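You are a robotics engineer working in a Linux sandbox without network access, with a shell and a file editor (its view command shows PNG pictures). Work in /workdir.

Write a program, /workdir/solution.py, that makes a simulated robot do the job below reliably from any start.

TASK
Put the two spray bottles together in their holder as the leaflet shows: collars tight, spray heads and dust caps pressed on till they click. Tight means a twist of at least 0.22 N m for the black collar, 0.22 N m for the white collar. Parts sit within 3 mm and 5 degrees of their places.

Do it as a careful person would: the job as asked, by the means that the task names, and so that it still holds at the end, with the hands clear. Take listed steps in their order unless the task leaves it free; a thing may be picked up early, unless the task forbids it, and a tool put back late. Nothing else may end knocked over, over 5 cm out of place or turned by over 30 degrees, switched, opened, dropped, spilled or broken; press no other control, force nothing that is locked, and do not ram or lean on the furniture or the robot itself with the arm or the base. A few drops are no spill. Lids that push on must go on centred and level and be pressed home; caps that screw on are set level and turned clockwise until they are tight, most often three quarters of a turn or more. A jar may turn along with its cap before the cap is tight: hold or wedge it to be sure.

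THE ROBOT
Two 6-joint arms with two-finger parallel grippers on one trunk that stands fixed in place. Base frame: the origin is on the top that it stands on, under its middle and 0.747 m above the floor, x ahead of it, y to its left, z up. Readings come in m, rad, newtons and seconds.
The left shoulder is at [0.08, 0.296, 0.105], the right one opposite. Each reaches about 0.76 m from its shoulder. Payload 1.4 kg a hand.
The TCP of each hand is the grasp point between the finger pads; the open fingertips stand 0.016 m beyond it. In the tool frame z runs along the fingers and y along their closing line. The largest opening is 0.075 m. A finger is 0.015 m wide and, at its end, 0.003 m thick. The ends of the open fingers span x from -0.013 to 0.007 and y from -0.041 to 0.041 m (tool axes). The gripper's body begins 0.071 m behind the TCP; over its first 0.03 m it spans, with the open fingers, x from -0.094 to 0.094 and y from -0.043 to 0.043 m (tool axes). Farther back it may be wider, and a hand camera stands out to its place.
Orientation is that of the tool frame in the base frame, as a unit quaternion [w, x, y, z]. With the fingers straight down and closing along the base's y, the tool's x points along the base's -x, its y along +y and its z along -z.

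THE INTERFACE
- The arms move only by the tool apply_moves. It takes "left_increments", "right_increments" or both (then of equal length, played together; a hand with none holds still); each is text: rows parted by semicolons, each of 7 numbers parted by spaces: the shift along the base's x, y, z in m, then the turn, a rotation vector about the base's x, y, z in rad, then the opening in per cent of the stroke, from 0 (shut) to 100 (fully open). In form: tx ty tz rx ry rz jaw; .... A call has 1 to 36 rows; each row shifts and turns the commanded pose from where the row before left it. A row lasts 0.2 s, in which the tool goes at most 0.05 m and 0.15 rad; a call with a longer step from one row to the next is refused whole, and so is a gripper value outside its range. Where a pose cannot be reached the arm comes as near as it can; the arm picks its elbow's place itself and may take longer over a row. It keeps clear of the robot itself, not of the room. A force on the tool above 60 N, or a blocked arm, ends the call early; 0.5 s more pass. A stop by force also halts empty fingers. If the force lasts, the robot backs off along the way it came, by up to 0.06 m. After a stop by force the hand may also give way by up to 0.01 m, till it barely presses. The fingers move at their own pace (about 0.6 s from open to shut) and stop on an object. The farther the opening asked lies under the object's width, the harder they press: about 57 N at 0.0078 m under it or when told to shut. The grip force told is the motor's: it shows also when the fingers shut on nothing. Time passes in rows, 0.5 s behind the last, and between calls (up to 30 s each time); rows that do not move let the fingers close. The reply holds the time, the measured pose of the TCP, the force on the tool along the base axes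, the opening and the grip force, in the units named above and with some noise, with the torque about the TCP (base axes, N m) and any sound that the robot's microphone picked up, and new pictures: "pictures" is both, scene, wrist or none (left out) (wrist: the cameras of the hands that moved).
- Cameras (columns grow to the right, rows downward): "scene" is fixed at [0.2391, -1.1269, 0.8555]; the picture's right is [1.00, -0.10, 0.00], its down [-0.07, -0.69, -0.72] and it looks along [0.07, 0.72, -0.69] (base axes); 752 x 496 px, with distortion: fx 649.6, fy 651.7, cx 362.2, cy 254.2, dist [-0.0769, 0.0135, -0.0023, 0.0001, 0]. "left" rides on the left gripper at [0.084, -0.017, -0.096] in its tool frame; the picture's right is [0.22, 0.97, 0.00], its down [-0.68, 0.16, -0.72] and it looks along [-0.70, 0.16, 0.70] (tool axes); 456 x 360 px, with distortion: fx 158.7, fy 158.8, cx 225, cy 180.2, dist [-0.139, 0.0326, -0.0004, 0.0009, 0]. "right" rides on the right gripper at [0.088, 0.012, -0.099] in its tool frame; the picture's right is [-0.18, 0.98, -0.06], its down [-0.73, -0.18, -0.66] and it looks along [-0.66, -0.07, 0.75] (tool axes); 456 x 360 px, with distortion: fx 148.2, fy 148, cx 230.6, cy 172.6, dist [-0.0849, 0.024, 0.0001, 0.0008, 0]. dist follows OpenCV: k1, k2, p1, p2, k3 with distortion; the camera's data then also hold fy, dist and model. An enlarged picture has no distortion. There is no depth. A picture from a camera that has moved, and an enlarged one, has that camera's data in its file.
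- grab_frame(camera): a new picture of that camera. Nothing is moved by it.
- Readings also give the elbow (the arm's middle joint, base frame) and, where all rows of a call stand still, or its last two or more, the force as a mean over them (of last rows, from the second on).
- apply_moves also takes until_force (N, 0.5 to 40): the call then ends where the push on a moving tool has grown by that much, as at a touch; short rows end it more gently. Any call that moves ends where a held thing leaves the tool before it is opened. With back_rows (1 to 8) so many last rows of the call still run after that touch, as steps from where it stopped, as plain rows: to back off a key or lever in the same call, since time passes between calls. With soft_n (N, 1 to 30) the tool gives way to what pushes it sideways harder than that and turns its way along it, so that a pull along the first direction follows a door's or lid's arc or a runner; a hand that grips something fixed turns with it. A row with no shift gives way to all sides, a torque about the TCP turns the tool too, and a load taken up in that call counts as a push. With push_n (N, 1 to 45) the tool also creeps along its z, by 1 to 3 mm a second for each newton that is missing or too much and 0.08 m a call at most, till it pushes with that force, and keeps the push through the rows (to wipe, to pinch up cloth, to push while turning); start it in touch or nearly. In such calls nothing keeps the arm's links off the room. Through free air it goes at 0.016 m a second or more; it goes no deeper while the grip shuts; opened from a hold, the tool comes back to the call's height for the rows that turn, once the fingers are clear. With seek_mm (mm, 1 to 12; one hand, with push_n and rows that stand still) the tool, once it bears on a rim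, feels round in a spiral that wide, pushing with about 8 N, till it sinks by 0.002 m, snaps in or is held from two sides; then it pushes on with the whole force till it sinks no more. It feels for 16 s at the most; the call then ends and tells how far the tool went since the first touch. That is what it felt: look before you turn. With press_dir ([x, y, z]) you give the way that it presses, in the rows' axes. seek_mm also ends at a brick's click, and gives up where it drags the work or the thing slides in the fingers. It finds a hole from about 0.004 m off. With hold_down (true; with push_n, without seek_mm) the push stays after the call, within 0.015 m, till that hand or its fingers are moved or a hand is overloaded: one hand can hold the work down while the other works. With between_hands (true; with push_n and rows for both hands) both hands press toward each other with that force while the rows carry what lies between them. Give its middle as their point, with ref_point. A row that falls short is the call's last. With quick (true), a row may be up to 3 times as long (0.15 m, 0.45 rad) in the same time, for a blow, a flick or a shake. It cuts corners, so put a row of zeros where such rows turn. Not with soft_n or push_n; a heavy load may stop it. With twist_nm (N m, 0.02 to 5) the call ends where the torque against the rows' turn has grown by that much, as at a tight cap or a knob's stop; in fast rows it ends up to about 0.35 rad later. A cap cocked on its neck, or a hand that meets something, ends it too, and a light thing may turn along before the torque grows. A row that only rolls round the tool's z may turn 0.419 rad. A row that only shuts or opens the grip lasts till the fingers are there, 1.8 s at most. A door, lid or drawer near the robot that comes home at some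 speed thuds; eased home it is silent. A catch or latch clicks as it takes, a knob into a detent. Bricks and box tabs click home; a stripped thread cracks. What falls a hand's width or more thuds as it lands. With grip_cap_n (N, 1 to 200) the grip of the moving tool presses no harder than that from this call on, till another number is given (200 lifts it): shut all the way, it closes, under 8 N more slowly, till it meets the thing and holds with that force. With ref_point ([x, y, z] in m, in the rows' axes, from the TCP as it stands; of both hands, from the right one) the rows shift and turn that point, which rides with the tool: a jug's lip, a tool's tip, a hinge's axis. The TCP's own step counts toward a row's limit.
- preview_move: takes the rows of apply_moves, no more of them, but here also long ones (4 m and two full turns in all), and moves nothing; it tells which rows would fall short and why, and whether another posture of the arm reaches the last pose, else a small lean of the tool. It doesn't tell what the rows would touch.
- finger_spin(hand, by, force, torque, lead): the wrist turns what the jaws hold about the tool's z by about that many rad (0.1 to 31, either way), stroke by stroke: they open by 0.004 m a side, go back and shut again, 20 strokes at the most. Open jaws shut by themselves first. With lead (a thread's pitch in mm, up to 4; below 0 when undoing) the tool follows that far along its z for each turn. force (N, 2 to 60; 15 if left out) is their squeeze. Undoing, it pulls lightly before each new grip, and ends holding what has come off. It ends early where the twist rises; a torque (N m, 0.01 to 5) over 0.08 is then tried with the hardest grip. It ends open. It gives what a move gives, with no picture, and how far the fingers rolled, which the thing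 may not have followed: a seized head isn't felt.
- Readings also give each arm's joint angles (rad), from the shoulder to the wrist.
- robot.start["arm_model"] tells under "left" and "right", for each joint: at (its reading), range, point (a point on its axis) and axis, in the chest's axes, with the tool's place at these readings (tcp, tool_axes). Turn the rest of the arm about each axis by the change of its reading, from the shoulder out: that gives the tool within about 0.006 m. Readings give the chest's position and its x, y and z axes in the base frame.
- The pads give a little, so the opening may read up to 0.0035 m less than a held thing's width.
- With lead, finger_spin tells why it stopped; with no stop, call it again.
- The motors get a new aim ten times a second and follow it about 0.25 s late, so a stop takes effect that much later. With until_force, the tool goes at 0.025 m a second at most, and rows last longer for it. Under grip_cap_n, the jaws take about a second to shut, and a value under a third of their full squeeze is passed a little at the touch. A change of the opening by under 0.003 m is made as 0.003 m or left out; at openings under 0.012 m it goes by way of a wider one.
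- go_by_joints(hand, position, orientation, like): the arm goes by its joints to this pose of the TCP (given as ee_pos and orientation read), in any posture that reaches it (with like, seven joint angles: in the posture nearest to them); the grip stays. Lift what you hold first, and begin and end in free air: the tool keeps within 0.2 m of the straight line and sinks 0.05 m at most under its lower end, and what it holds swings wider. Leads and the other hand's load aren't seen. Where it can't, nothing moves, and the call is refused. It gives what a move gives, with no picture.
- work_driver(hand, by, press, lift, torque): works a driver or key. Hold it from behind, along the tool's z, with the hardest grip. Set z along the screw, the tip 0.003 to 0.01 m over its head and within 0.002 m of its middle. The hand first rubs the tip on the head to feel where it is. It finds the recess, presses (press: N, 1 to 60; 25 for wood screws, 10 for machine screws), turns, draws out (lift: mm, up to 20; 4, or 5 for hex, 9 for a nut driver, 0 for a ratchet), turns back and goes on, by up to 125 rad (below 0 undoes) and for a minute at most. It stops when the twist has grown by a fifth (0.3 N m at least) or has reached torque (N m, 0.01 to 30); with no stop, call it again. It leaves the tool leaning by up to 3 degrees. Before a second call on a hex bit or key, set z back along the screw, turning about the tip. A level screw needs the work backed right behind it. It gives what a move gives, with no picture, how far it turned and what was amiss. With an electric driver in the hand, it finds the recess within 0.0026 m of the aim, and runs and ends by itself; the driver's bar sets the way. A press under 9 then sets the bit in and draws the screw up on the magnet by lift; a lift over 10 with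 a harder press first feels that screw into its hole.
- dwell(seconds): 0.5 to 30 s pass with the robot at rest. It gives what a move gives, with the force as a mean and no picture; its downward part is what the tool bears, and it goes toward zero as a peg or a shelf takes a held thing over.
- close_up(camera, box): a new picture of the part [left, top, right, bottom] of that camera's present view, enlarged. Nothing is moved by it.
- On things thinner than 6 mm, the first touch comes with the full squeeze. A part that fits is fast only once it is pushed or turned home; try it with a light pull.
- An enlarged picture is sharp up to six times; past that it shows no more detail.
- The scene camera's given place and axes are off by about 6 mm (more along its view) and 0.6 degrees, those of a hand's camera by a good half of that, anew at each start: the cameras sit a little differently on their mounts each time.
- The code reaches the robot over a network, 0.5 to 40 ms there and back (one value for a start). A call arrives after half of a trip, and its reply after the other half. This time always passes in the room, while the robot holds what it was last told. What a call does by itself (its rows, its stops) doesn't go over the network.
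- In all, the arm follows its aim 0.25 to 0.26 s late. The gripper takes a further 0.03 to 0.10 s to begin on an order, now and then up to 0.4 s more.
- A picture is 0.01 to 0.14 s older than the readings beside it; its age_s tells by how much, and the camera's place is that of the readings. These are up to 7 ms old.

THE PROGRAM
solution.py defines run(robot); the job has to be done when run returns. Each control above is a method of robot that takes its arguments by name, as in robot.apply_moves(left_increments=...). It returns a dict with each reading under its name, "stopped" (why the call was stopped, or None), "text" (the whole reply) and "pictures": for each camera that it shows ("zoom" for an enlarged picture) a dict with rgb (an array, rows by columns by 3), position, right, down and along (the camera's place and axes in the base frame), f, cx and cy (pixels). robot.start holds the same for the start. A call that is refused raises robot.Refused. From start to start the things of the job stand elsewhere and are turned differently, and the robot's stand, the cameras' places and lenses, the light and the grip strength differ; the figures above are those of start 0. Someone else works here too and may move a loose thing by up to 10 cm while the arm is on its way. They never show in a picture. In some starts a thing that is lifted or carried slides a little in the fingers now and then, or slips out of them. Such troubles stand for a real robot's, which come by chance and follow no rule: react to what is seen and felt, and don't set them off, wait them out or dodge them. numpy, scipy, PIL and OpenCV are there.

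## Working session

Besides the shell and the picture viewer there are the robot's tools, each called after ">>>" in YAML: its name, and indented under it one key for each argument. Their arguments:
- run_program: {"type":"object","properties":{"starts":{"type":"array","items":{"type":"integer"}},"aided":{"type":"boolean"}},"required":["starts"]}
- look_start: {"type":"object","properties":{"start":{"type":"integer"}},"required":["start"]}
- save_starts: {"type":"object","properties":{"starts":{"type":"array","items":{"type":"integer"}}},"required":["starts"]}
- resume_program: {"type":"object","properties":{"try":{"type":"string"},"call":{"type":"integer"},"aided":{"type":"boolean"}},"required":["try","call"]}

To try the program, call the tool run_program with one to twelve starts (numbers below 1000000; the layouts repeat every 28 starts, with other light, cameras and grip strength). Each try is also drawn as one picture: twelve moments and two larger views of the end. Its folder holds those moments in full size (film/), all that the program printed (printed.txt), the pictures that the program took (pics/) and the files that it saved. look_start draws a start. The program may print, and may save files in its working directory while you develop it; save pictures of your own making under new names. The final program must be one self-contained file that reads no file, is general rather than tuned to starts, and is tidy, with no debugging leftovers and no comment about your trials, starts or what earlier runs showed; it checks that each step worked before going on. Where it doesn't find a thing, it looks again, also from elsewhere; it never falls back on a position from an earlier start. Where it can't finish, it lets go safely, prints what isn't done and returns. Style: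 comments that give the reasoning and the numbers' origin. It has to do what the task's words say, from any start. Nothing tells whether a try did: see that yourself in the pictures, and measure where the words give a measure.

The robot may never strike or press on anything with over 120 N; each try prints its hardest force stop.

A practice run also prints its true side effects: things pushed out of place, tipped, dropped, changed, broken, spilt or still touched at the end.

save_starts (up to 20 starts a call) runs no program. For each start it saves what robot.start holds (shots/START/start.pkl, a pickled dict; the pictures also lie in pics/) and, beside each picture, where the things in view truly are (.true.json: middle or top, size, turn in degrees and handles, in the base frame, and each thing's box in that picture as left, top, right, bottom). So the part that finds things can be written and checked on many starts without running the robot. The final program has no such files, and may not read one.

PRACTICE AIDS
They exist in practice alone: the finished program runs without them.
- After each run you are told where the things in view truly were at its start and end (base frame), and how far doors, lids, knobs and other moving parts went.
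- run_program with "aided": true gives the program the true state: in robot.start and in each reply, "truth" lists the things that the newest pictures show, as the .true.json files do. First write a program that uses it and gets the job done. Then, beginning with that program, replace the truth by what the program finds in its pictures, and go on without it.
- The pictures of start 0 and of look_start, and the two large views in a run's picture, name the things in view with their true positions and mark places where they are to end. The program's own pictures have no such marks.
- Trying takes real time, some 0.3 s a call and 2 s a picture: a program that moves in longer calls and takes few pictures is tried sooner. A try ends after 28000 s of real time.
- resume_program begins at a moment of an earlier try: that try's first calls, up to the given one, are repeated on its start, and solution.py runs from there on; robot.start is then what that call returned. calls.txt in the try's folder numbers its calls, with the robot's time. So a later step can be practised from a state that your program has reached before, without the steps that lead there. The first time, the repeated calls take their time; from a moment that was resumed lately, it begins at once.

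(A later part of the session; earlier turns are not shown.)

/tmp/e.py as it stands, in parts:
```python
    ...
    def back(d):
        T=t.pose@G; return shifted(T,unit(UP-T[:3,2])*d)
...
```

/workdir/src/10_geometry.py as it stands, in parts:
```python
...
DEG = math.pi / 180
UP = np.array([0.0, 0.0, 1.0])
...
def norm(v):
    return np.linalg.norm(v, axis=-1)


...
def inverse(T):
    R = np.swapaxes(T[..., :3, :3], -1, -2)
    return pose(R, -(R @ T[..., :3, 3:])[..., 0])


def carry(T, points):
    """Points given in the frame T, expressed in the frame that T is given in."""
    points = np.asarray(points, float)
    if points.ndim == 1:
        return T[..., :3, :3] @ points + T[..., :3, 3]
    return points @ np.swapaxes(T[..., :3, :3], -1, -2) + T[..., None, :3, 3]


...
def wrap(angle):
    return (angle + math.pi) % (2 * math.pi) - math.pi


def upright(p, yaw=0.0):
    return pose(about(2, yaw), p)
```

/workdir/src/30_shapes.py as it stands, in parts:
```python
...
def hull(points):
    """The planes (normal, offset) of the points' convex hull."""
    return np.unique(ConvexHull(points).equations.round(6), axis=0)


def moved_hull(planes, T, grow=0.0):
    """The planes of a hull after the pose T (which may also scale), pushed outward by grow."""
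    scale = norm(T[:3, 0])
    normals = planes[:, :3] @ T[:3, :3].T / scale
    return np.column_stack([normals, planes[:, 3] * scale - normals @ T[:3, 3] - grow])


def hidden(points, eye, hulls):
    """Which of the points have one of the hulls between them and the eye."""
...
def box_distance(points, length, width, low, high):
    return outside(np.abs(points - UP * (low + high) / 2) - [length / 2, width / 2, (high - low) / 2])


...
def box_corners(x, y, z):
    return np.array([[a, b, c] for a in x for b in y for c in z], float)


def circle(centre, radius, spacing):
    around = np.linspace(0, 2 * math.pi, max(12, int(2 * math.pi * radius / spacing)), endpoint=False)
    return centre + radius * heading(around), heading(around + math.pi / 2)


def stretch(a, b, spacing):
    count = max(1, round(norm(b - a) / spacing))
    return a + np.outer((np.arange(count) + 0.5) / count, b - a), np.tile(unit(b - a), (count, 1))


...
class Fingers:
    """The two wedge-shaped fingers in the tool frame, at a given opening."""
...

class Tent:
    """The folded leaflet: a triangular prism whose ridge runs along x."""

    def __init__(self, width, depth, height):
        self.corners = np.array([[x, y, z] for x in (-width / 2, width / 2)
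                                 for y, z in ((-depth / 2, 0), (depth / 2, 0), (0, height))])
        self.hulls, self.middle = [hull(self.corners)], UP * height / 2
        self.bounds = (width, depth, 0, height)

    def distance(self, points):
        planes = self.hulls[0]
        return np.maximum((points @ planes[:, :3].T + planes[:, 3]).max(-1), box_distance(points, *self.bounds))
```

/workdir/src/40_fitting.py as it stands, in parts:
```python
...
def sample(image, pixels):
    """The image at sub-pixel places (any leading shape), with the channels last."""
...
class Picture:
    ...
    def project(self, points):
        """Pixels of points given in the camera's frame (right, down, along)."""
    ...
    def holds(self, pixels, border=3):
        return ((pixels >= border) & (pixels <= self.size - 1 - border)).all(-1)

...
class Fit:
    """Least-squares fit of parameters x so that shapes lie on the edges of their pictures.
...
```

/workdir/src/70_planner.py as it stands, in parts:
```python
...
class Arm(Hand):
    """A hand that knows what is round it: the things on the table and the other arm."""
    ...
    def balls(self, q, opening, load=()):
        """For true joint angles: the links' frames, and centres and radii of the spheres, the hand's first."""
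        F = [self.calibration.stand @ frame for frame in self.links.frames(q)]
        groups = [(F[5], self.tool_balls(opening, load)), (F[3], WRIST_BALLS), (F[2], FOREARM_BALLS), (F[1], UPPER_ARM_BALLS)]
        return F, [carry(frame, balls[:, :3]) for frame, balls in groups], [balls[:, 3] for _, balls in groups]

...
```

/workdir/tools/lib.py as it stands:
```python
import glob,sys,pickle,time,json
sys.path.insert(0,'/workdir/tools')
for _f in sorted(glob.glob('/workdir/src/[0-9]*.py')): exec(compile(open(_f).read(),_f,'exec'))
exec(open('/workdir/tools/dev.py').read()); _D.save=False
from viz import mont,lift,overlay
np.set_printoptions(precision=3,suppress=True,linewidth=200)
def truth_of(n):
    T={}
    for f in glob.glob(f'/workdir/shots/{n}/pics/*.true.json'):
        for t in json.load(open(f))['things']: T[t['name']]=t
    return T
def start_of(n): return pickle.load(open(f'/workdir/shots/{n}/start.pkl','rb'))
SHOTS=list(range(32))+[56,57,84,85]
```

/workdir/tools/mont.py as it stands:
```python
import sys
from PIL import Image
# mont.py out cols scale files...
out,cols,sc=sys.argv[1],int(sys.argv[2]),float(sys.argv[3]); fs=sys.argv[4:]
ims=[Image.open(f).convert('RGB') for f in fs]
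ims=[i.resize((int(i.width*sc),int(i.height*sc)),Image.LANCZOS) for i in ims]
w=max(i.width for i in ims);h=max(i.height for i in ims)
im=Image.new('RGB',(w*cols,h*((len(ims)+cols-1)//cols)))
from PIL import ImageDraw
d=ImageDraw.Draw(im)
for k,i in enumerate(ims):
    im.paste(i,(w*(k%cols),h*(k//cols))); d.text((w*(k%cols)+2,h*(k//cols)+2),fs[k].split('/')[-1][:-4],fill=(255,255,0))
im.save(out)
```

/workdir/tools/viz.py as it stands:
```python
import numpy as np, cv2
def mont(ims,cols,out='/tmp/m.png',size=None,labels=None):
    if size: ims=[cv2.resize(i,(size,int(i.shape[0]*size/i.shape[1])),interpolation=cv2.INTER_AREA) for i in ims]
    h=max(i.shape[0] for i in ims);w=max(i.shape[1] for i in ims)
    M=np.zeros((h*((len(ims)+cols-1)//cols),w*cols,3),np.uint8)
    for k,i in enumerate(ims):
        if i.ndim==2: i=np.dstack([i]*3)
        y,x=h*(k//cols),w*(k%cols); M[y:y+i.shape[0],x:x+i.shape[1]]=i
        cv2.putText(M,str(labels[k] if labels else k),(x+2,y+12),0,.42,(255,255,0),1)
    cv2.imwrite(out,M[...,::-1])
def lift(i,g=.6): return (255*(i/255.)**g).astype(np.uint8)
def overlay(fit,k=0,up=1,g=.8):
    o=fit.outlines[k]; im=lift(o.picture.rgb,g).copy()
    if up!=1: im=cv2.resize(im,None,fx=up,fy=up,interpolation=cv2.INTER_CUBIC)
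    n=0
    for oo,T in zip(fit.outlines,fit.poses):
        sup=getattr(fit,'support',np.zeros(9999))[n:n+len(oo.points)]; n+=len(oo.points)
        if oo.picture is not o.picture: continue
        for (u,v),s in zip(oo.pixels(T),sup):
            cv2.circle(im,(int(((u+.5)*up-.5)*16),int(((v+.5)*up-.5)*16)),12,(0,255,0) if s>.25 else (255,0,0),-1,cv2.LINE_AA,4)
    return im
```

>>> run_program:
  starts: [112,113,114,115,116,117,118,119,122,126,136,137]
  aided: true

```text
start 112: the program ran to its end; ended at 32 s after 31 calls; force stops 0; side effects: none; picture: runs/019_start112/film.png
truly, at the start (base frame, m): amber glass bottle middle [0.189, -0.432, 0.038], turned 28.0 degrees; black spray pump middle [0.431, -0.431, 0.053], turned 37.0 degrees; blue glass bottle middle [0.21, -0.073, 0.038], turned -161.0 degrees; white spray pump middle [0.474, -0.47, 0.053], turned -174.0 degrees; black collar middle [0.457, -0.245, 0.003], turned 51.0 degrees; black spray head middle [0.339, -0.211, 0.0], turned 37.0 degrees; grey dust cap middle [0.4, -0.533, 0.006], turned 1.0 degrees; white collar middle [0.132, -0.253, 0.003], turned -91.0 degrees; white spray head middle [0.56, -0.51, 0.0], turned 13.0 degrees; clear dust cap middle [0.628, -0.652, 0.006], turned 5.0 degrees; pump rack middle [0.452, -0.451, 0.037], turned -43.0 degrees
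truly, at the end (base frame, m): amber glass bottle middle [0.189, -0.432, 0.038], turned 28.0 degrees; black spray pump middle [0.431, -0.431, 0.053], turned 37.0 degrees; blue glass bottle middle [0.21, -0.073, 0.038], turned -161.0 degrees; white spray pump middle [0.474, -0.47, 0.053], turned -174.0 degrees; black collar middle [0.457, -0.245, 0.003], turned 51.0 degrees; black spray head middle [0.339, -0.211, 0.0], turned 37.0 degrees; grey dust cap middle [0.4, -0.533, 0.006], turned 1.0 degrees; white collar middle [0.132, -0.253, 0.003], turned -91.0 degrees; white spray head middle [0.56, -0.51, 0.0], turned 13.0 degrees; clear dust cap middle [0.628, -0.652, 0.006], turned 5.0 degrees; pump rack middle [0.452, -0.451, 0.037], turned -43.0 degrees

start 113: the program ran to its end; ended at 30 s after 31 calls; force stops 0; side effects: none; picture: runs/019_start113/film.png
truly, at the start (base frame, m): amber glass bottle middle [0.241, 0.37, 0.044], turned 172.0 degrees; blue glass bottle middle [0.147, 0.423, 0.044], turned 106.0 degrees; white spray pump middle [0.131, 0.004, 0.059], turned -110.0 degrees; black collar middle [0.291, -0.036, 0.008], turned -143.0 degrees; black spray head middle [0.273, 0.2, 0.005], turned -92.0 degrees; white collar middle [0.035, 0.159, 0.008], turned -87.0 degrees; white spray head middle [0.269, 0.487, 0.005], turned 41.0 degrees; clear dust cap middle [0.247, 0.098, 0.01], turned 96.0 degrees; leaflet middle [0.426, 0.21, 0.127], turned -94.0 degrees; pump rack middle [0.139, 0.032, 0.043], turned -106.0 degrees
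truly, at the end (base frame, m): amber glass bottle middle [0.241, 0.37, 0.044], turned 172.0 degrees; black spray pump middle [0.147, 0.06, 0.059], turned -93.0 degrees; blue glass bottle middle [0.147, 0.423, 0.044], turned 106.0 degrees; white spray pump middle [0.131, 0.004, 0.059], turned -110.0 degrees; black collar middle [0.291, -0.036, 0.008], turned -143.0 degrees; black spray head middle [0.273, 0.2, 0.005], turned -92.0 degrees; grey dust cap middle [0.215, -0.179, 0.01], turned 152.0 degrees; white collar middle [0.035, 0.159, 0.008], turned -87.0 degrees; white spray head middle [0.269, 0.487, 0.005], turned 41.0 degrees; clear dust cap middle [0.247, 0.098, 0.01], turned 96.0 degrees; leaflet middle [0.426, 0.21, 0.127], turned -94.0 degrees; pump rack middle [0.139, 0.032, 0.043], turned -106.0 degrees

start 114: the program ran to its end; ended at 30 s after 31 calls; force stops 0; side effects: none; picture: runs/019_start114/film.png
truly, at the start (base frame, m): amber glass bottle middle [0.191, -0.049, 0.04], turned -170.0 degrees; black spray pump middle [0.436, -0.347, 0.055], turned -150.0 degrees; blue glass bottle middle [0.287, -0.106, 0.04], turned 71.0 degrees; white spray pump middle [0.412, -0.295, 0.055], turned 140.0 degrees; black collar middle [0.364, -0.354, 0.006], turned 54.0 degrees; black spray head middle [0.087, -0.144, 0.003], turned -121.0 degrees; grey dust cap middle [0.279, -0.336, 0.008], turned -130.0 degrees; white collar middle [0.36, -0.163, 0.006], turned -153.0 degrees; white spray head middle [0.312, -0.429, 0.003], turned 158.0 degrees; clear dust cap middle [0.226, -0.357, 0.008], turned -32.0 degrees; pump rack middle [0.424, -0.321, 0.039], turned -65.0 degrees; leaflet middle [0.517, -0.102, 0.126],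 turned -47.0 degrees
truly, at the end (base frame, m): amber glass bottle middle [0.191, -0.049, 0.04], turned -170.0 degrees; black spray pump middle [0.436, -0.347, 0.055], turned -150.0 degrees; blue glass bottle middle [0.287, -0.106, 0.04], turned 71.0 degrees; white spray pump middle [0.412, -0.295, 0.055], turned 140.0 degrees; black collar middle [0.364, -0.354, 0.006], turned 54.0 degrees; black spray head middle [0.087, -0.144, 0.003], turned -121.0 degrees; grey dust cap middle [0.279, -0.336, 0.008], turned -130.0 degrees; white collar middle [0.36, -0.163, 0.006], turned -153.0 degrees; white spray head middle [0.312, -0.429, 0.003], turned 158.0 degrees; clear dust cap middle [0.226, -0.357, 0.008], turned -32.0 degrees; pump rack middle [0.424, -0.321, 0.039], turned -65.0 degrees
#1    >> apply_moves head pan, tilt: [-0.284, 0.988]
#2    >> apply_moves head pan, tilt: [-0.284, 0.988]
#8    >> apply_moves head pan, tilt: [-0.284, 0.988]
#14    >> apply_moves head pan, tilt: [-0.284, 0.988]
#20    >> apply_moves head pan, tilt: [-0.284, 0.988]
#26    >> apply_moves head pan, tilt: [-0.284, 0.988]

start 115: the program ran to its end; ended at 31 s after 31 calls; force stops 0; side effects: none; picture: runs/019_start115/film.png
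truly, at the start (base frame, m): amber glass bottle middle [0.329, 0.358, 0.039], turned 59.0 degrees; black spray pump middle [0.124, 0.14, 0.054], turned 94.0 degrees; blue glass bottle middle [0.556, 0.395, 0.039], turned 95.0 degrees; white spray pump middle [0.158, 0.186, 0.054], turned -53.0 degrees; black collar middle [0.375, 0.465, 0.004], turned -169.0 degrees; black spray head middle [0.006, 0.166, 0.002], turned -7.0 degrees; grey dust cap middle [0.269, 0.08, 0.007], turned -35.0 degrees; white collar middle [0.236, 0.38, 0.004], turned -67.0 degrees; white spray head middle [0.276, 0.455, 0.002], turned 153.0 degrees; clear dust cap middle [0.059, 0.072, 0.007], turned 34.0 degrees; leaflet middle [0.526, 0.056, 0.128], turned -139.0 degrees; pump rack middle [0.141, 0.163, 0.038], turned -126.0 degrees
truly, at the end (base frame, m): amber glass bottle middle [0.329, 0.358, 0.039], turned 59.0 degrees; black spray pump middle [0.124, 0.14, 0.054], turned 94.0 degrees; blue glass bottle middle [0.556, 0.395, 0.039], turned 95.0 degrees; white spray pump middle [0.158, 0.186, 0.054], turned -53.0 degrees; black collar middle [0.375, 0.465, 0.004], turned -169.0 degrees; black spray head middle [0.006, 0.166, 0.002], turned -7.0 degrees; grey dust cap middle [0.269, 0.08, 0.007], turned -35.0 degrees; white collar middle [0.236, 0.38, 0.004], turned -67.0 degrees; white spray head middle [0.276, 0.455, 0.002], turned 153.0 degrees; clear dust cap middle [0.059, 0.072, 0.007], turned 34.0 degrees; pump rack middle [0.141, 0.163, 0.038], turned -126.0 degrees; leaflet middle [0.526, 0.056, 0.128], turned -139.0 degrees

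start 116: the program ran to its end; ended at 32 s after 31 calls; force stops 0; side effects: none; picture: runs/019_start116/film.png
truly, at the start (base frame, m): amber glass bottle middle [0.302, -0.19, 0.041], turned 25.0 degrees; black spray pump middle [0.452, -0.323, 0.055], turned 95.0 degrees; blue glass bottle middle [0.247, -0.144, 0.041], turned -176.0 degrees; white spray pump middle [0.432, -0.271, 0.055], turned 123.0 degrees; black collar middle [0.135, -0.158, 0.006], turned -69.0 degrees; black spray head middle [0.183, -0.089, 0.004], turned -144.0 degrees; grey dust cap middle [0.324, -0.378, 0.009], turned -57.0 degrees; white collar middle [0.279, -0.481, 0.006], turned -159.0 degrees; white spray head middle [0.393, -0.518, 0.004], turned -176.0 degrees; clear dust cap middle [0.417, -0.617, 0.009], turned -5.0 degrees; leaflet middle [0.503, -0.071, 0.137], turned -37.0 degrees; pump rack middle [0.442, -0.297, 0.04], turned -69.0 degrees
truly, at the end (base frame, m): amber glass bottle middle [0.302, -0.19, 0.041], turned 25.0 degrees; black spray pump middle [0.452, -0.323, 0.055], turned 95.0 degrees; blue glass bottle middle [0.247, -0.144, 0.041], turned -176.0 degrees; white spray pump middle [0.432, -0.271, 0.055], turned 123.0 degrees; black collar middle [0.135, -0.158, 0.006], turned -69.0 degrees; black spray head middle [0.183, -0.089, 0.004], turned -144.0 degrees; grey dust cap middle [0.324, -0.378, 0.009], turned -57.0 degrees; white collar middle [0.279, -0.481, 0.006], turned -159.0 degrees; white spray head middle [0.393, -0.518, 0.004], turned -176.0 degrees; clear dust cap middle [0.417, -0.617, 0.009], turned -5.0 degrees; pump rack middle [0.442, -0.297, 0.04], turned -69.0 degrees

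start 117: the program ran to its end; ended at 31 s after 31 calls; force stops 0; side effects: none; picture: runs/019_start117/film.png
truly, at the start (base frame, m): amber glass bottle middle [0.099, -0.127, 0.039], turned 135.0 degrees; black spray pump middle [0.416, -0.466, 0.054], turned 17.0 degrees; blue glass bottle middle [0.333, -0.294, 0.039], turned 99.0 degrees; white spray pump middle [0.415, -0.522, 0.054], turned -29.0 degrees; black collar middle [0.542, -0.54, 0.005], turned 130.0 degrees; black spray head middle [0.439, -0.681, 0.003], turned 32.0 degrees; grey dust cap middle [0.454, -0.288, 0.008], turned -29.0 degrees; white collar middle [0.155, -0.419, 0.005], turned -2.0 degrees; white spray head middle [0.653, -0.5, 0.003], turned 126.0 degrees; clear dust cap middle [0.379, -0.213, 0.008], turned -52.0 degrees; pump rack middle [0.415, -0.494, 0.039], turned -92.0 degrees; leaflet middle [0.514, -0.132, 0.126], turned -52.0 degrees
truly, at the end (base frame, m): amber glass bottle middle [0.099, -0.127, 0.039], turned 135.0 degrees; black spray pump middle [0.416, -0.466, 0.054], turned 17.0 degrees; blue glass bottle middle [0.333, -0.294, 0.039], turned 99.0 degrees; white spray pump middle [0.415, -0.522, 0.054], turned -29.0 degrees; black collar middle [0.542, -0.54, 0.005], turned 130.0 degrees; black spray head middle [0.439, -0.681, 0.003], turned 32.0 degrees; grey dust cap middle [0.454, -0.288, 0.008], turned -29.0 degrees; white collar middle [0.155, -0.419, 0.005], turned -2.0 degrees; white spray head middle [0.653, -0.5, 0.003], turned 126.0 degrees; clear dust cap middle [0.379, -0.213, 0.008], turned -52.0 degrees; pump rack middle [0.415, -0.494, 0.039], turned -92.0 degrees

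start 118: the program ran to its end; ended at 32 s after 31 calls; force stops 0; side effects: none; picture: runs/019_start118/film.png
truly, at the start (base frame, m): amber glass bottle middle [0.233, 0.111, 0.043], turned 111.0 degrees; black spray pump middle [0.47, 0.433, 0.058], turned 174.0 degrees; blue glass bottle middle [0.416, 0.148, 0.043], turned -49.0 degrees; white spray pump middle [0.451, 0.378, 0.058], turned 123.0 degrees; black collar middle [0.578, 0.632, 0.008], turned 76.0 degrees; black spray head middle [0.633, 0.503, 0.005], turned 116.0 degrees; grey dust cap middle [0.481, 0.224, 0.01], turned -82.0 degrees; white collar middle [0.21, 0.216, 0.008], turned -20.0 degrees; white spray head middle [0.396, 0.482, 0.005], turned -134.0 degrees; clear dust cap middle [0.574, 0.371, 0.01], turned 98.0 degrees; leaflet middle [0.226, 0.564, 0.132], turned 53.0 degrees; pump rack middle [0.461, 0.405, 0.042], turned 70.0 degrees
truly, at the end (base frame, m): amber glass bottle middle [0.233, 0.111, 0.043], turned 111.0 degrees; black spray pump middle [0.47, 0.433, 0.058], turned 174.0 degrees; blue glass bottle middle [0.416, 0.148, 0.043], turned -49.0 degrees; white spray pump middle [0.451, 0.378, 0.058], turned 123.0 degrees; black collar middle [0.578, 0.632, 0.008], turned 76.0 degrees; black spray head middle [0.633, 0.503, 0.005], turned 116.0 degrees; grey dust cap middle [0.481, 0.224, 0.01], turned -82.0 degrees; white collar middle [0.21, 0.216, 0.008], turned -20.0 degrees; white spray head middle [0.396, 0.482, 0.005], turned -134.0 degrees; clear dust cap middle [0.574, 0.371, 0.01], turned 98.0 degrees; pump rack middle [0.461, 0.405, 0.042], turned 70.0 degrees

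start 119: the program ran to its end; ended at 31 s after 31 calls; force stops 0; side effects: none; picture: runs/019_start119/film.png
truly, at the start (base frame, m): amber glass bottle middle [0.554, 0.338, 0.039], turned 110.0 degrees; black spray pump middle [0.109, 0.116, 0.055], turned 8.0 degrees; blue glass bottle middle [0.376, 0.452, 0.039], turned -56.0 degrees; white spray pump middle [0.153, 0.156, 0.055], turned 135.0 degrees; black collar middle [0.307, 0.166, 0.003], turned 174.0 degrees; black spray head middle [0.046, 0.149, 0.0], turned 107.0 degrees; grey dust cap middle [0.199, 0.429, 0.006], turned -146.0 degrees; white collar middle [0.446, 0.246, 0.003], turned 87.0 degrees; white spray head middle [0.17, 0.242, 0.0], turned 122.0 degrees; clear dust cap middle [0.211, 0.074, 0.006], turned 70.0 degrees
truly, at the end (base frame, m): amber glass bottle middle [0.554, 0.338, 0.039], turned 110.0 degrees; black spray pump middle [0.109, 0.116, 0.055], turned 8.0 degrees; blue glass bottle middle [0.376, 0.452, 0.039], turned -56.0 degrees; white spray pump middle [0.153, 0.156, 0.055], turned 135.0 degrees; black collar middle [0.307, 0.166, 0.003], turned 174.0 degrees; black spray head middle [0.046, 0.149, 0.0], turned 107.0 degrees; grey dust cap middle [0.199, 0.429, 0.006], turned -146.0 degrees; white collar middle [0.446, 0.246, 0.003], turned 87.0 degrees; white spray head middle [0.17, 0.242, 0.0], turned 122.0 degrees; clear dust cap middle [0.211, 0.074, 0.006], turned 70.0 degrees; pump rack middle [0.131, 0.136, 0.038], turned -137.0 degrees; leaflet middle [0.534, 0.118, 0.117], turned -147.0 degrees

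start 122: the program ran to its end; ended at 31 s after 31 calls; force stops 0; side effects: none; picture: runs/019_start122/film.png
truly, at the start (base frame, m): amber glass bottle middle [0.38, -0.198, 0.039], turned 140.0 degrees; black spray pump middle [0.42, -0.384, 0.055], turned -83.0 degrees; blue glass bottle middle [0.154, -0.165, 0.039], turned 38.0 degrees; white spray pump middle [0.442, -0.438, 0.055], turned 127.0 degrees; black collar middle [0.55, -0.558, 0.004], turned -119.0 degrees; grey dust cap middle [0.261, -0.48, 0.006], turned -120.0 degrees; white collar middle [0.39, -0.316, 0.004], turned -16.0 degrees; white spray head middle [0.187, -0.407, 0.001], turned 135.0 degrees; clear dust cap middle [0.299, -0.26, 0.006], turned 88.0 degrees; pump rack middle [0.431, -0.411, 0.038], turned -68.0 degrees; leaflet middle [0.505, -0.094, 0.127], turned -62.0 degrees
truly, at the end (base frame, m): amber glass bottle middle [0.38, -0.198, 0.039], turned 140.0 degrees; black spray pump middle [0.42, -0.384, 0.055], turned -83.0 degrees; blue glass bottle middle [0.154, -0.165, 0.039], turned 38.0 degrees; white spray pump middle [0.442, -0.438, 0.055], turned 127.0 degrees; black collar middle [0.55, -0.558, 0.004], turned -119.0 degrees; black spray head middle [0.101, -0.406, 0.001], turned -122.0 degrees; grey dust cap middle [0.261, -0.48, 0.006], turned -120.0 degrees; white collar middle [0.39, -0.316, 0.004], turned -16.0 degrees; white spray head middle [0.187, -0.407, 0.001], turned 135.0 degrees; clear dust cap middle [0.299, -0.26, 0.006], turned 88.0 degrees; pump rack middle [0.431, -0.411, 0.038], turned -68.0 degrees
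#1    >> apply_moves head pan, tilt: [-0.482, 0.874]
#2    >> apply_moves head pan, tilt: [-0.482, 0.874]
#8    >> apply_moves head pan, tilt: [-0.482, 0.874]
#14    >> apply_moves head pan, tilt: [-0.482, 0.874]
#20    >> apply_moves head pan, tilt: [-0.482, 0.874]
#26    >> apply_moves head pan, tilt: [-0.482, 0.874]

start 126: the program crashed; ended at 12 s after 8 calls; force stops 1, the hardest at 72 N; side effects: none; picture: runs/019_start126/film.png
truly, at the start (base frame, m): amber glass bottle middle [0.252, -0.258, 0.044], turned 10.0 degrees; black spray pump middle [0.68, -0.301, 0.059], turned 151.0 degrees; blue glass bottle middle [0.353, -0.318, 0.044], turned -103.0 degrees; white spray pump middle [0.624, -0.282, 0.059], turned -8.0 degrees; black collar middle [0.565, -0.174, 0.008], turned -147.0 degrees; black spray head middle [0.677, -0.14, 0.005], turned -71.0 degrees; grey dust cap middle [0.457, -0.159, 0.01], turned -60.0 degrees; white collar middle [0.219, -0.138, 0.008], turned 153.0 degrees; white spray head middle [0.618, -0.365, 0.005], turned 92.0 degrees; clear dust cap middle [0.444, -0.367, 0.01], turned 38.0 degrees; leaflet middle [0.411, 0.119, 0.134], turned -10.0 degrees; pump rack middle [0.652, -0.292, 0.043], turned -19.0 degrees
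truly, at the end (base frame, m): amber glass bottle middle [0.252, -0.258, 0.044], turned 10.0 degrees; black spray pump middle [0.68, -0.301, 0.059], turned 151.0 degrees; blue glass bottle middle [0.353, -0.318, 0.044], turned -103.0 degrees; white spray pump middle [0.624, -0.282, 0.059], turned -8.0 degrees; black collar middle [0.565, -0.174, 0.008], turned -147.0 degrees; black spray head middle [0.677, -0.14, 0.005], turned -71.0 degrees; grey dust cap middle [0.457, -0.159, 0.01], turned -60.0 degrees; white collar middle [0.219, -0.138, 0.008], turned 153.0 degrees; white spray head middle [0.618, -0.365, 0.005], turned 92.0 degrees; clear dust cap middle [0.444, -0.367, 0.01], turned 38.0 degrees; leaflet middle [0.409, 0.116, 0.134], turned -9.0 degrees
#8    >> apply_moves stops so far: 1, the hardest at 72 N | stopped in row 14 (left hand): the force on the tool passed its limit at 72 N (the readings are from after the stop); the commanded pose is now the measured one
Traceback (most recent call last):
  File "solution.py", line 1010, in run
    a.travel(np.array([0,-.5,1.33,1.45,math.pi/2-.15*s,1.95*s]));grab(a.side,a)
    ~~~~~~~~^^^^^^^^^^^^^^^^^^^^^^^^^^^^^^^^^^^^^^^^^^^^^^^^^^^^
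  File "solution.py", line 928, in travel
    self.follow(self.timed(self.route(self.joints, goal, opening, load, margin), speed))
    ~~~~~~~~~~~^^^^^^^^^^^^^^^^^^^^^^^^^^^^^^^^^^^^^^^^^^^^^^^^^^^^^^^^^^^^^^^^^^^^^^^^^
  File "solution.py", line 772, in follow
    raise Trouble(f"the arm was stopped on its way ({reply['stopped']})")
<run_path>.Trouble: the arm was stopped on its way (stopped in row 14 (left hand): the force on the tool passed its limit at 72 N (the readings are from after the stop); the commanded pose is now the measured one)

start 136: the program ran to its end; ended at 30 s after 31 calls; force stops 0; side effects: none; picture: runs/019_start136/film.png
truly, at the start (base frame, m): amber glass bottle middle [0.219, -0.195, 0.038], turned -91.0 degrees; black spray pump middle [0.267, -0.365, 0.053], turned -141.0 degrees; blue glass bottle middle [0.035, -0.152, 0.038], turned -60.0 degrees; white spray pump middle [0.251, -0.308, 0.053], turned -16.0 degrees; black collar middle [0.067, -0.603, 0.002], turned 75.0 degrees; black spray head middle [0.239, -0.025, -0.001], turned 18.0 degrees; grey dust cap middle [0.147, -0.554, 0.004], turned -83.0 degrees; white collar middle [-0.055, -0.516, 0.002], turned 118.0 degrees; white spray head middle [0.05, -0.068, -0.001], turned 2.0 degrees; clear dust cap middle [0.171, -0.372, 0.004], turned -134.0 degrees; pump rack middle [0.259, -0.337, 0.037], turned -74.0 degrees; leaflet middle [0.47, -0.203, 0.116], turned -104.0 degrees
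truly, at the end (base frame, m): amber glass bottle middle [0.219, -0.195, 0.038], turned -91.0 degrees; black spray pump middle [0.267, -0.365, 0.053], turned -141.0 degrees; blue glass bottle middle [0.035, -0.152, 0.038], turned -60.0 degrees; white spray pump middle [0.251, -0.308, 0.053], turned -16.0 degrees; black spray head middle [0.239, -0.025, -0.001], turned 18.0 degrees; grey dust cap middle [0.147, -0.554, 0.004], turned -83.0 degrees; white spray head middle [0.05, -0.068, -0.001], turned 2.0 degrees; clear dust cap middle [0.171, -0.372, 0.004], turned -134.0 degrees; pump rack middle [0.259, -0.337, 0.037], turned -74.0 degrees; leaflet middle [0.47, -0.203, 0.116], turned -104.0 degrees

start 137: the program ran to its end; ended at 31 s after 31 calls; force stops 0; side effects: none; picture: runs/019_start137/film.png
truly, at the start (base frame, m): amber glass bottle middle [0.181, -0.174, 0.038], turned -59.0 degrees; black spray pump middle [0.432, -0.438, 0.053], turned -82.0 degrees; blue glass bottle middle [0.25, -0.135, 0.038], turned 160.0 degrees; white spray pump middle [0.455, -0.493, 0.053], turned 76.0 degrees; black collar middle [0.175, -0.382, 0.002], turned 33.0 degrees; black spray head middle [0.371, -0.538, -0.001], turned -156.0 degrees; grey dust cap middle [0.413, -0.355, 0.004], turned 111.0 degrees; white collar middle [0.223, -0.226, 0.002], turned -76.0 degrees; white spray head middle [0.318, -0.196, -0.001], turned 169.0 degrees; clear dust cap middle [0.556, -0.527, 0.004], turned -53.0 degrees; pump rack middle [0.443, -0.466, 0.037], turned -68.0 degrees
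truly, at the end (base frame, m): amber glass bottle middle [0.181, -0.174, 0.038], turned -59.0 degrees; black spray pump middle [0.432, -0.438, 0.053], turned -82.0 degrees; blue glass bottle middle [0.25, -0.135, 0.038], turned 160.0 degrees; white spray pump middle [0.455, -0.493, 0.053], turned 76.0 degrees; black collar middle [0.175, -0.382, 0.002], turned 33.0 degrees; black spray head middle [0.371, -0.538, -0.001], turned -156.0 degrees; grey dust cap middle [0.413, -0.355, 0.004], turned 111.0 degrees; white collar middle [0.223, -0.226, 0.002], turned -76.0 degrees; white spray head middle [0.318, -0.196, -0.001], turned 169.0 degrees; clear dust cap middle [0.556, -0.527, 0.004], turned -53.0 degrees; pump rack middle [0.443, -0.466, 0.037], turned -68.0 degrees
#1    >> apply_moves head pan, tilt: [-0.499, 0.834]
#2    >> apply_moves head pan, tilt: [-0.499, 0.834]
#8    >> apply_moves head pan, tilt: [-0.499, 0.834]
#14    >> apply_moves head pan, tilt: [-0.499, 0.834]
#20    >> apply_moves head pan, tilt: [-0.499, 0.834]
#26    >> apply_moves head pan, tilt: [-0.499, 0.834]
```

```bash
cd /workdir; cat runs/019_start126/calls.txt | cut -c1-150; ls runs/019_start126/film; python tools/mont.py /tmp/m.png 3 0.6 $(ls runs/019_start126/film/* | sed -n '1p;3p;5p;11p;12p;13p;14p' | head -6)
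```

```text
1 4.2 s apply_moves
2 8.3 s apply_moves
3 8.3 s grab_frame
4 8.3 s close_up
5 8.3 s close_up
6 8.3 s close_up
7 8.3 s close_up
8 11.6 s apply_moves
00_0s.png
01_0s.png
02_8s.png
03_8s.png
04_8s.png
05_8s.png
06_8s.png
07_8s.png
08_8s.png
09_8s.png
10_12s.png
11_12s.png
```

View /workdir/runs/019_start126/film.png

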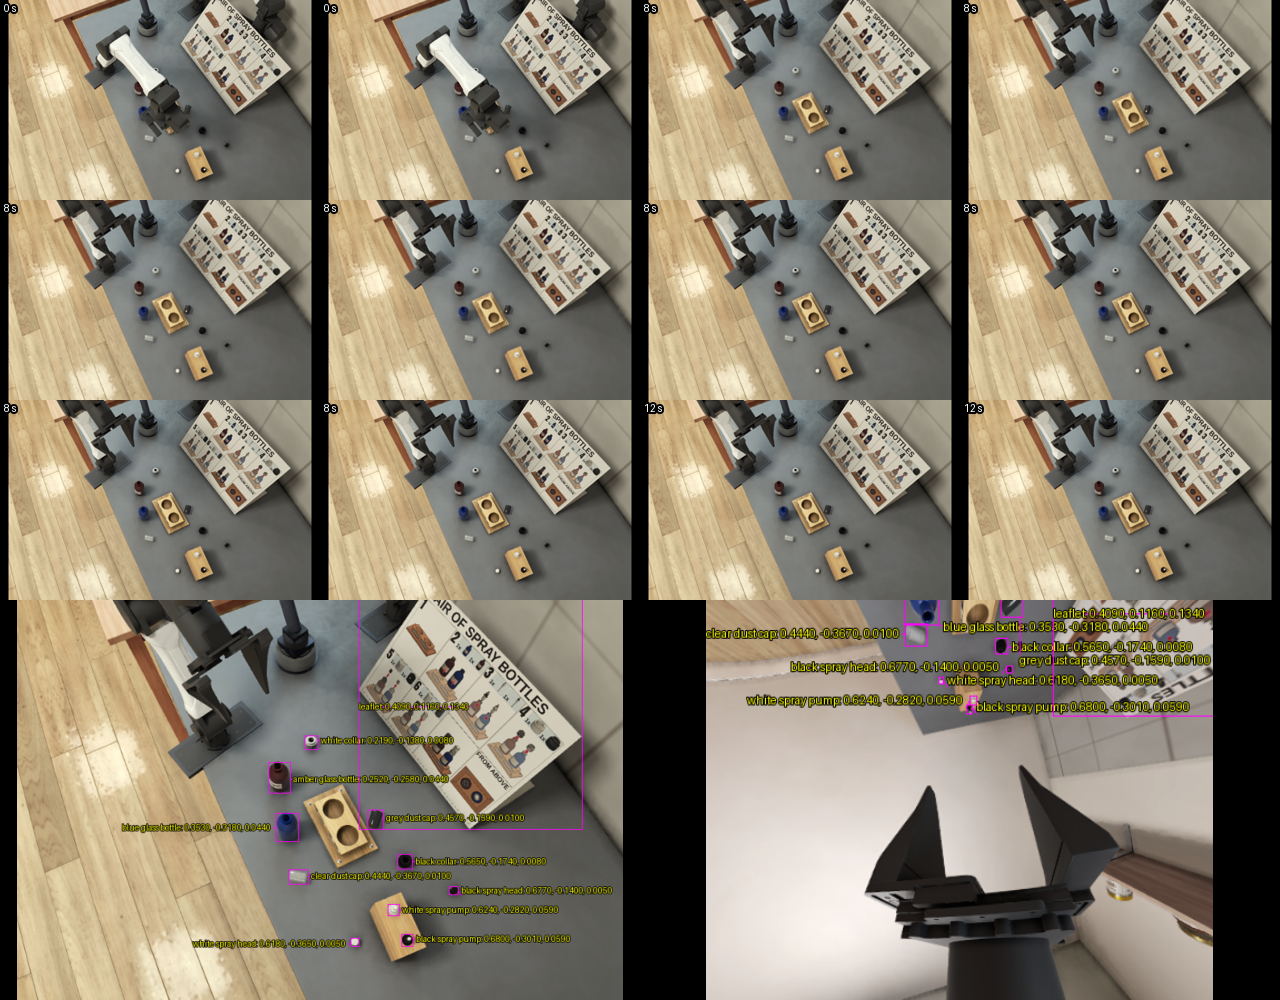

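```bash
cd /workdir
cat > /tmp/a.py <<'E'
exec(open('/workdir/tools/lib.py').read())
class R: pass
ims=[];lab=[];raw=[]
X,Y=np.meshgrid(np.arange(1.1,-.45,-.004),np.arange(1,-1,-.004),indexing='ij');P=np.dstack([X,Y,0*X])
px=lambda p:(int((1-p[1])/.004),int((1.1-p[0])/.004))
for n in [112,113,114,115,116,117,118,119,122,136,137]:
    r=R();r.start,out,T=pickle.load(open(f'/workdir/runs/019_start{n}/d.pkl','rb'))
    acc=np.zeros(X.shape+(3,));best=np.zeros(X.shape)
    A={s:Arm(r,s,[]) for s in('left','right')}
    for cam,q,lag,d,tiles in out:
        p=Picture(d);L=carry(inverse(p.told),P.reshape(-1,3));uv=p.project(L);ok=p.holds(uv)&(L[:,2]>.3*norm(L))
        if cam!='scene':
            ok&=~hidden(L,np.zeros(3),[moved_hull(h,inverse(A[cam].calibration.mount),.004) for h in Fingers(.075).hulls+[hull(box_corners((-0.1, 0.012), (-0.075, 0.075), (-0.2, -0.045)))]])
        w=(ok/norm(L)).reshape(X.shape);c=sample(p.smooth,uv).reshape(acc.shape)
        acc[w>best]=c[w>best];best=np.maximum(w,best)
        if n in(112,118) and cam!='scene': raw.append(p.rgb)
    im=acc.astype(np.uint8)
    for a in A.values():
        for c,rr in zip(*a.balls(a.q,.075)[1:]):
            for cc,r_ in zip(c,rr): cv2.circle(im,px(cc),int(r_/.004),(255,0,0))
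    if 'leaflet' in T:
        L=T['leaflet'];cv2.polylines(im,[np.array([px(p) for p in carry(upright([*L['centre'][:2],0],L['yaw']*DEG),Tent(*L['size']).corners)[[0,1,4,3]]])],True,(0,255,0))
    ims.append(im);lab.append(n%28)
mont(ims,4,labels=lab,size=450);mont(raw,4,'/tmp/n.png')
E
python /tmp/a.py
```

```text
(no output)
```

View /tmp/m.png

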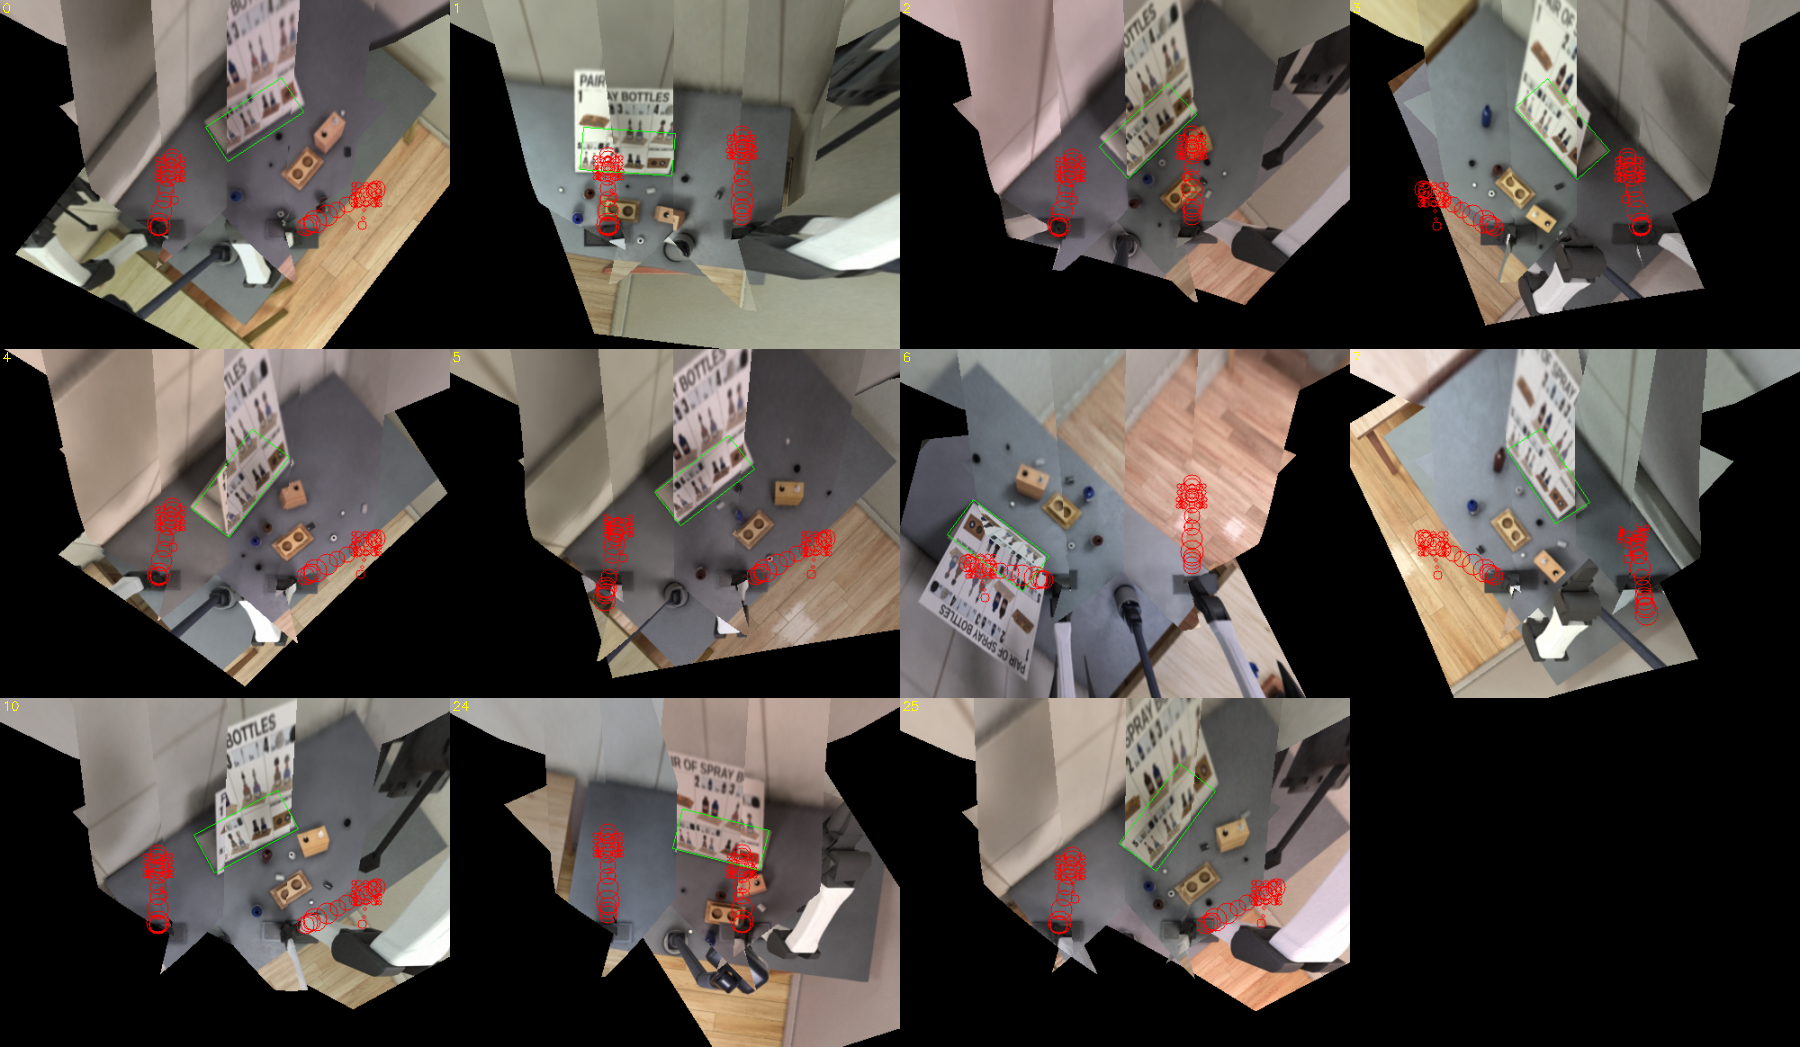

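View /tmp/n.png

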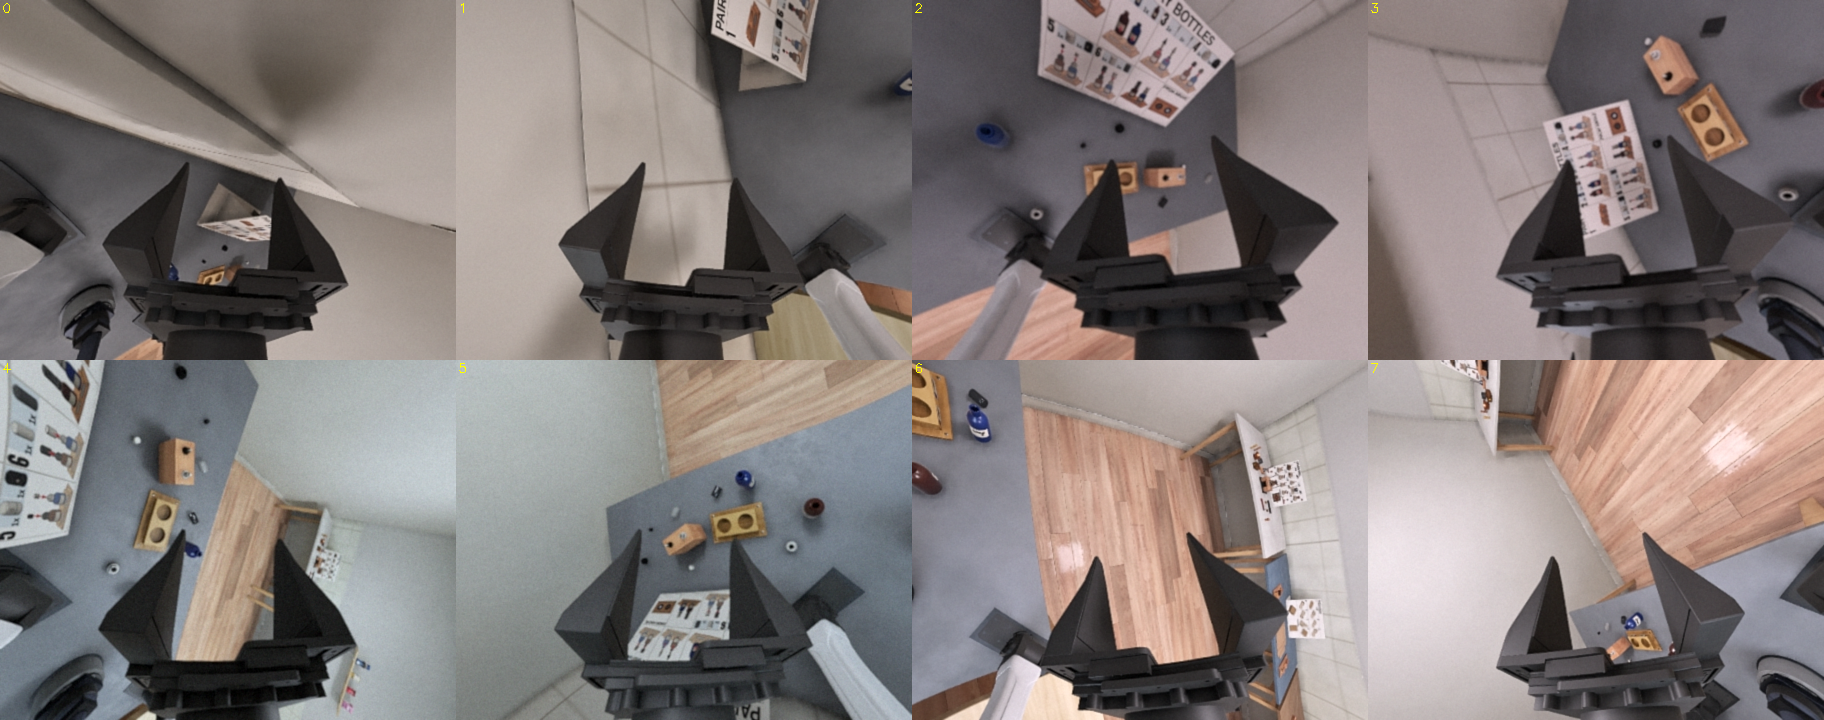

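```bash
cd /workdir
python - <<'E'
p='/workdir/src/30_shapes.py';s=open(p).read()
i=s.index('class Tent:')
s=s[:i]+'''class Tent:
    """The folded leaflet: a triangular prism whose ridge runs along x and whose print faces -y."""

    USUAL = np.array([0.425, 0.195, 0.268])    # width, depth and height; it varies by 7 % as a whole

    def __init__(self, scale):
        width, depth, height = self.USUAL * scale
        self.corners = np.array([[x, y, z] for x in (-width / 2, width / 2)
                                 for y, z in ((-depth / 2, 0), (depth / 2, 0), (0, height))])
        self.hulls, self.middle = [hull(self.corners)], UP * height / 2
        self.bounds = (width, depth, 0, height)

    def distance(self, points):
        planes = self.hulls[0]
        return np.maximum((points @ planes[:, :3].T + planes[:, 3]).max(-1), box_distance(points, *self.bounds))

    def edges(self, eye):
        """The rim of the printed face."""
        rim = self.corners[[0, 3, 5, 2, 0]]
        return [np.vstack(c) for c in zip(*[stretch(a, b, 0.008) for a, b in zip(rim, rim[1:])])]


'''
open(p,'w').write(s)
E
cat > src/75_finding.py <<'E'
# ---------------------------------------------------------------------------------------------
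# Finding things in pictures. Each picture carries its eye (the camera's pose in the table frame)
# and masks (hulls of what the robot itself hides, in the camera's frame).
# ---------------------------------------------------------------------------------------------

def looked_up(picture, image, points):
    """The image's values at points in the table frame, and which of the points are in the picture."""
    local = carry(inverse(picture.eye), points.reshape(-1, 3))
    pixels = picture.project(local)
    inside = picture.holds(pixels) & (local[:, 2] > 0.4 * norm(local))
    return sample(image, pixels).reshape(points.shape[:-1] + (-1,)), inside.reshape(points.shape[:-1])


def find_leaflet(pictures, random):
    """The leaflet's pose and scale, and from 0 to 1 how sure that is. It is bright and full of print."""
    maps = []
    for picture in pictures:
        white = picture.smooth.min(2)
        paper = cv2.morphologyEx(white, cv2.MORPH_CLOSE, np.ones((17, 17), np.uint8))
        ink = cv2.blur(np.minimum((paper - white) / 60, 1) * (paper > 0.6 * np.percentile(paper, 97)), (15, 15))
        maps.append(np.dstack([np.log(paper + 10), np.minimum(ink / 0.3, 1)]))
    # Points on the printed face as (along, up), each from 0 to 1, and pairs of points astride its rim.
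    face = np.array([(u, v) for u in np.linspace(0.07, 0.93, 7) for v in np.linspace(0.12, 0.92, 5)])
    shares = np.linspace(0.08, 0.92, 6)
    rim = np.array([(u, v) for u in shares for v in (0, 1)] + [(u, v) for v in shares for u in (0, 1)])
    inward = ((rim == 0) * 1.0 - (rim == 1)) * [1, 1.5]
    width, depth, height = Tent.USUAL

    def rate(tries, astride):
        u, v = np.vstack([face, rim + astride * inward, rim - astride * inward]).T
        spots = np.column_stack([(u - 0.5) * width, (v - 1) * depth / 2, v * height])
        points = carry(upright(tries[:, :3] * [1, 1, 0], tries[:, 2]), spots * tries[:, 3, None, None])
        total = np.zeros(len(tries))
        for picture, image in zip(pictures, maps):
            values, inside = looked_up(picture, image, points)
            inner, outer = np.split(values[:, len(face):], 2, 1)
            step = np.tanh((inner[..., 0] - outer[..., 0]) / 0.3) + inner[..., 1] - outer[..., 1]
            normal = np.cross(points[:, len(face) - 1] - points[:, 0], points[:, 1] - points[:, 0])
            total += ((normal * (picture.eye[:3, 3] - points[:, 0])).sum(1) > 0) * (
                ((2 * values[:, :len(face), 1] - 1) * inside[:, :len(face)]).mean(1) + (step * inside[:, -len(rim):]).mean(1))
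        return total

    tries = random.uniform([-0.2, -0.8, -math.pi, 0.92], [0.9, 0.8, math.pi, 1.08], (6000, 4))
    for astride in np.geomspace(0.12, 0.025, 7):
        best = tries[np.argsort(-rate(tries, astride))[:40]]
        tries = np.repeat(best, 20, 0) + random.normal(size=(800, 4)) * astride * [0.25, 0.25, 1.2, 0.4]
        tries[:, 3] = np.clip(tries[:, 3], 0.9, 1.1)
    x, y, yaw, scale = best[:10].mean(0)

    def placed(d):
        return upright([x + d[0], y + d[1], d[2]], yaw + d[3]) @ np.diag([scale + d[4]] * 3 + [1])

    fit = Fit([(p, Tent(1), p.masks) for p in pictures], lambda d: [inverse(p.eye) @ placed(d) for p in pictures],
              [0.02, 0.02, 0.002, 0.1, 0.03], reaches=(14, 10, 7, 4))
    return upright([x + fit.x[0], y + fit.x[1], 0], yaw + fit.x[3]), scale + fit.x[4], fit


E
cat > /tmp/a.py <<'E'
exec(open('/workdir/tools/lib.py').read())
ims=[];lab=[]
S=[(n,start_of(n)) for n in SHOTS]+[(n,pickle.load(open(f'/workdir/runs/019_start{n}/d.pkl','rb'))[0]) for n in [112,113,114,115,116,117,118,119,122,136,137]]
for n,s in S:
    p=Picture(s['pictures']['scene']);p.eye=p.told;p.masks=[];t=time.time()
    W,sc,f=find_leaflet([p],np.random.default_rng(0));L=truth_of(n%28).get('leaflet')
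    e=L and '%d %d %dd %d'%(*((W[:2,3]-L['centre'][:2])*1e3),wrap(math.atan2(W[1,0],W[0,0])-L['yaw']*DEG)/DEG,sc*425-L['size'][0]*1e3)
    im=p.rgb.copy();cv2.polylines(im,[p.project(carry(f.poses[0],Tent(1).corners[[0,3,5,2]])).astype(np.int32)],True,(255,0,0),3)
    ims.append(im);lab.append('%d s%.2f %s'%(n,f.score,e))
print(time.time()-t)
mont(ims,8,labels=lab,size=240)
E
python /tmp/a.py
```

```text
0.1645512580871582
```

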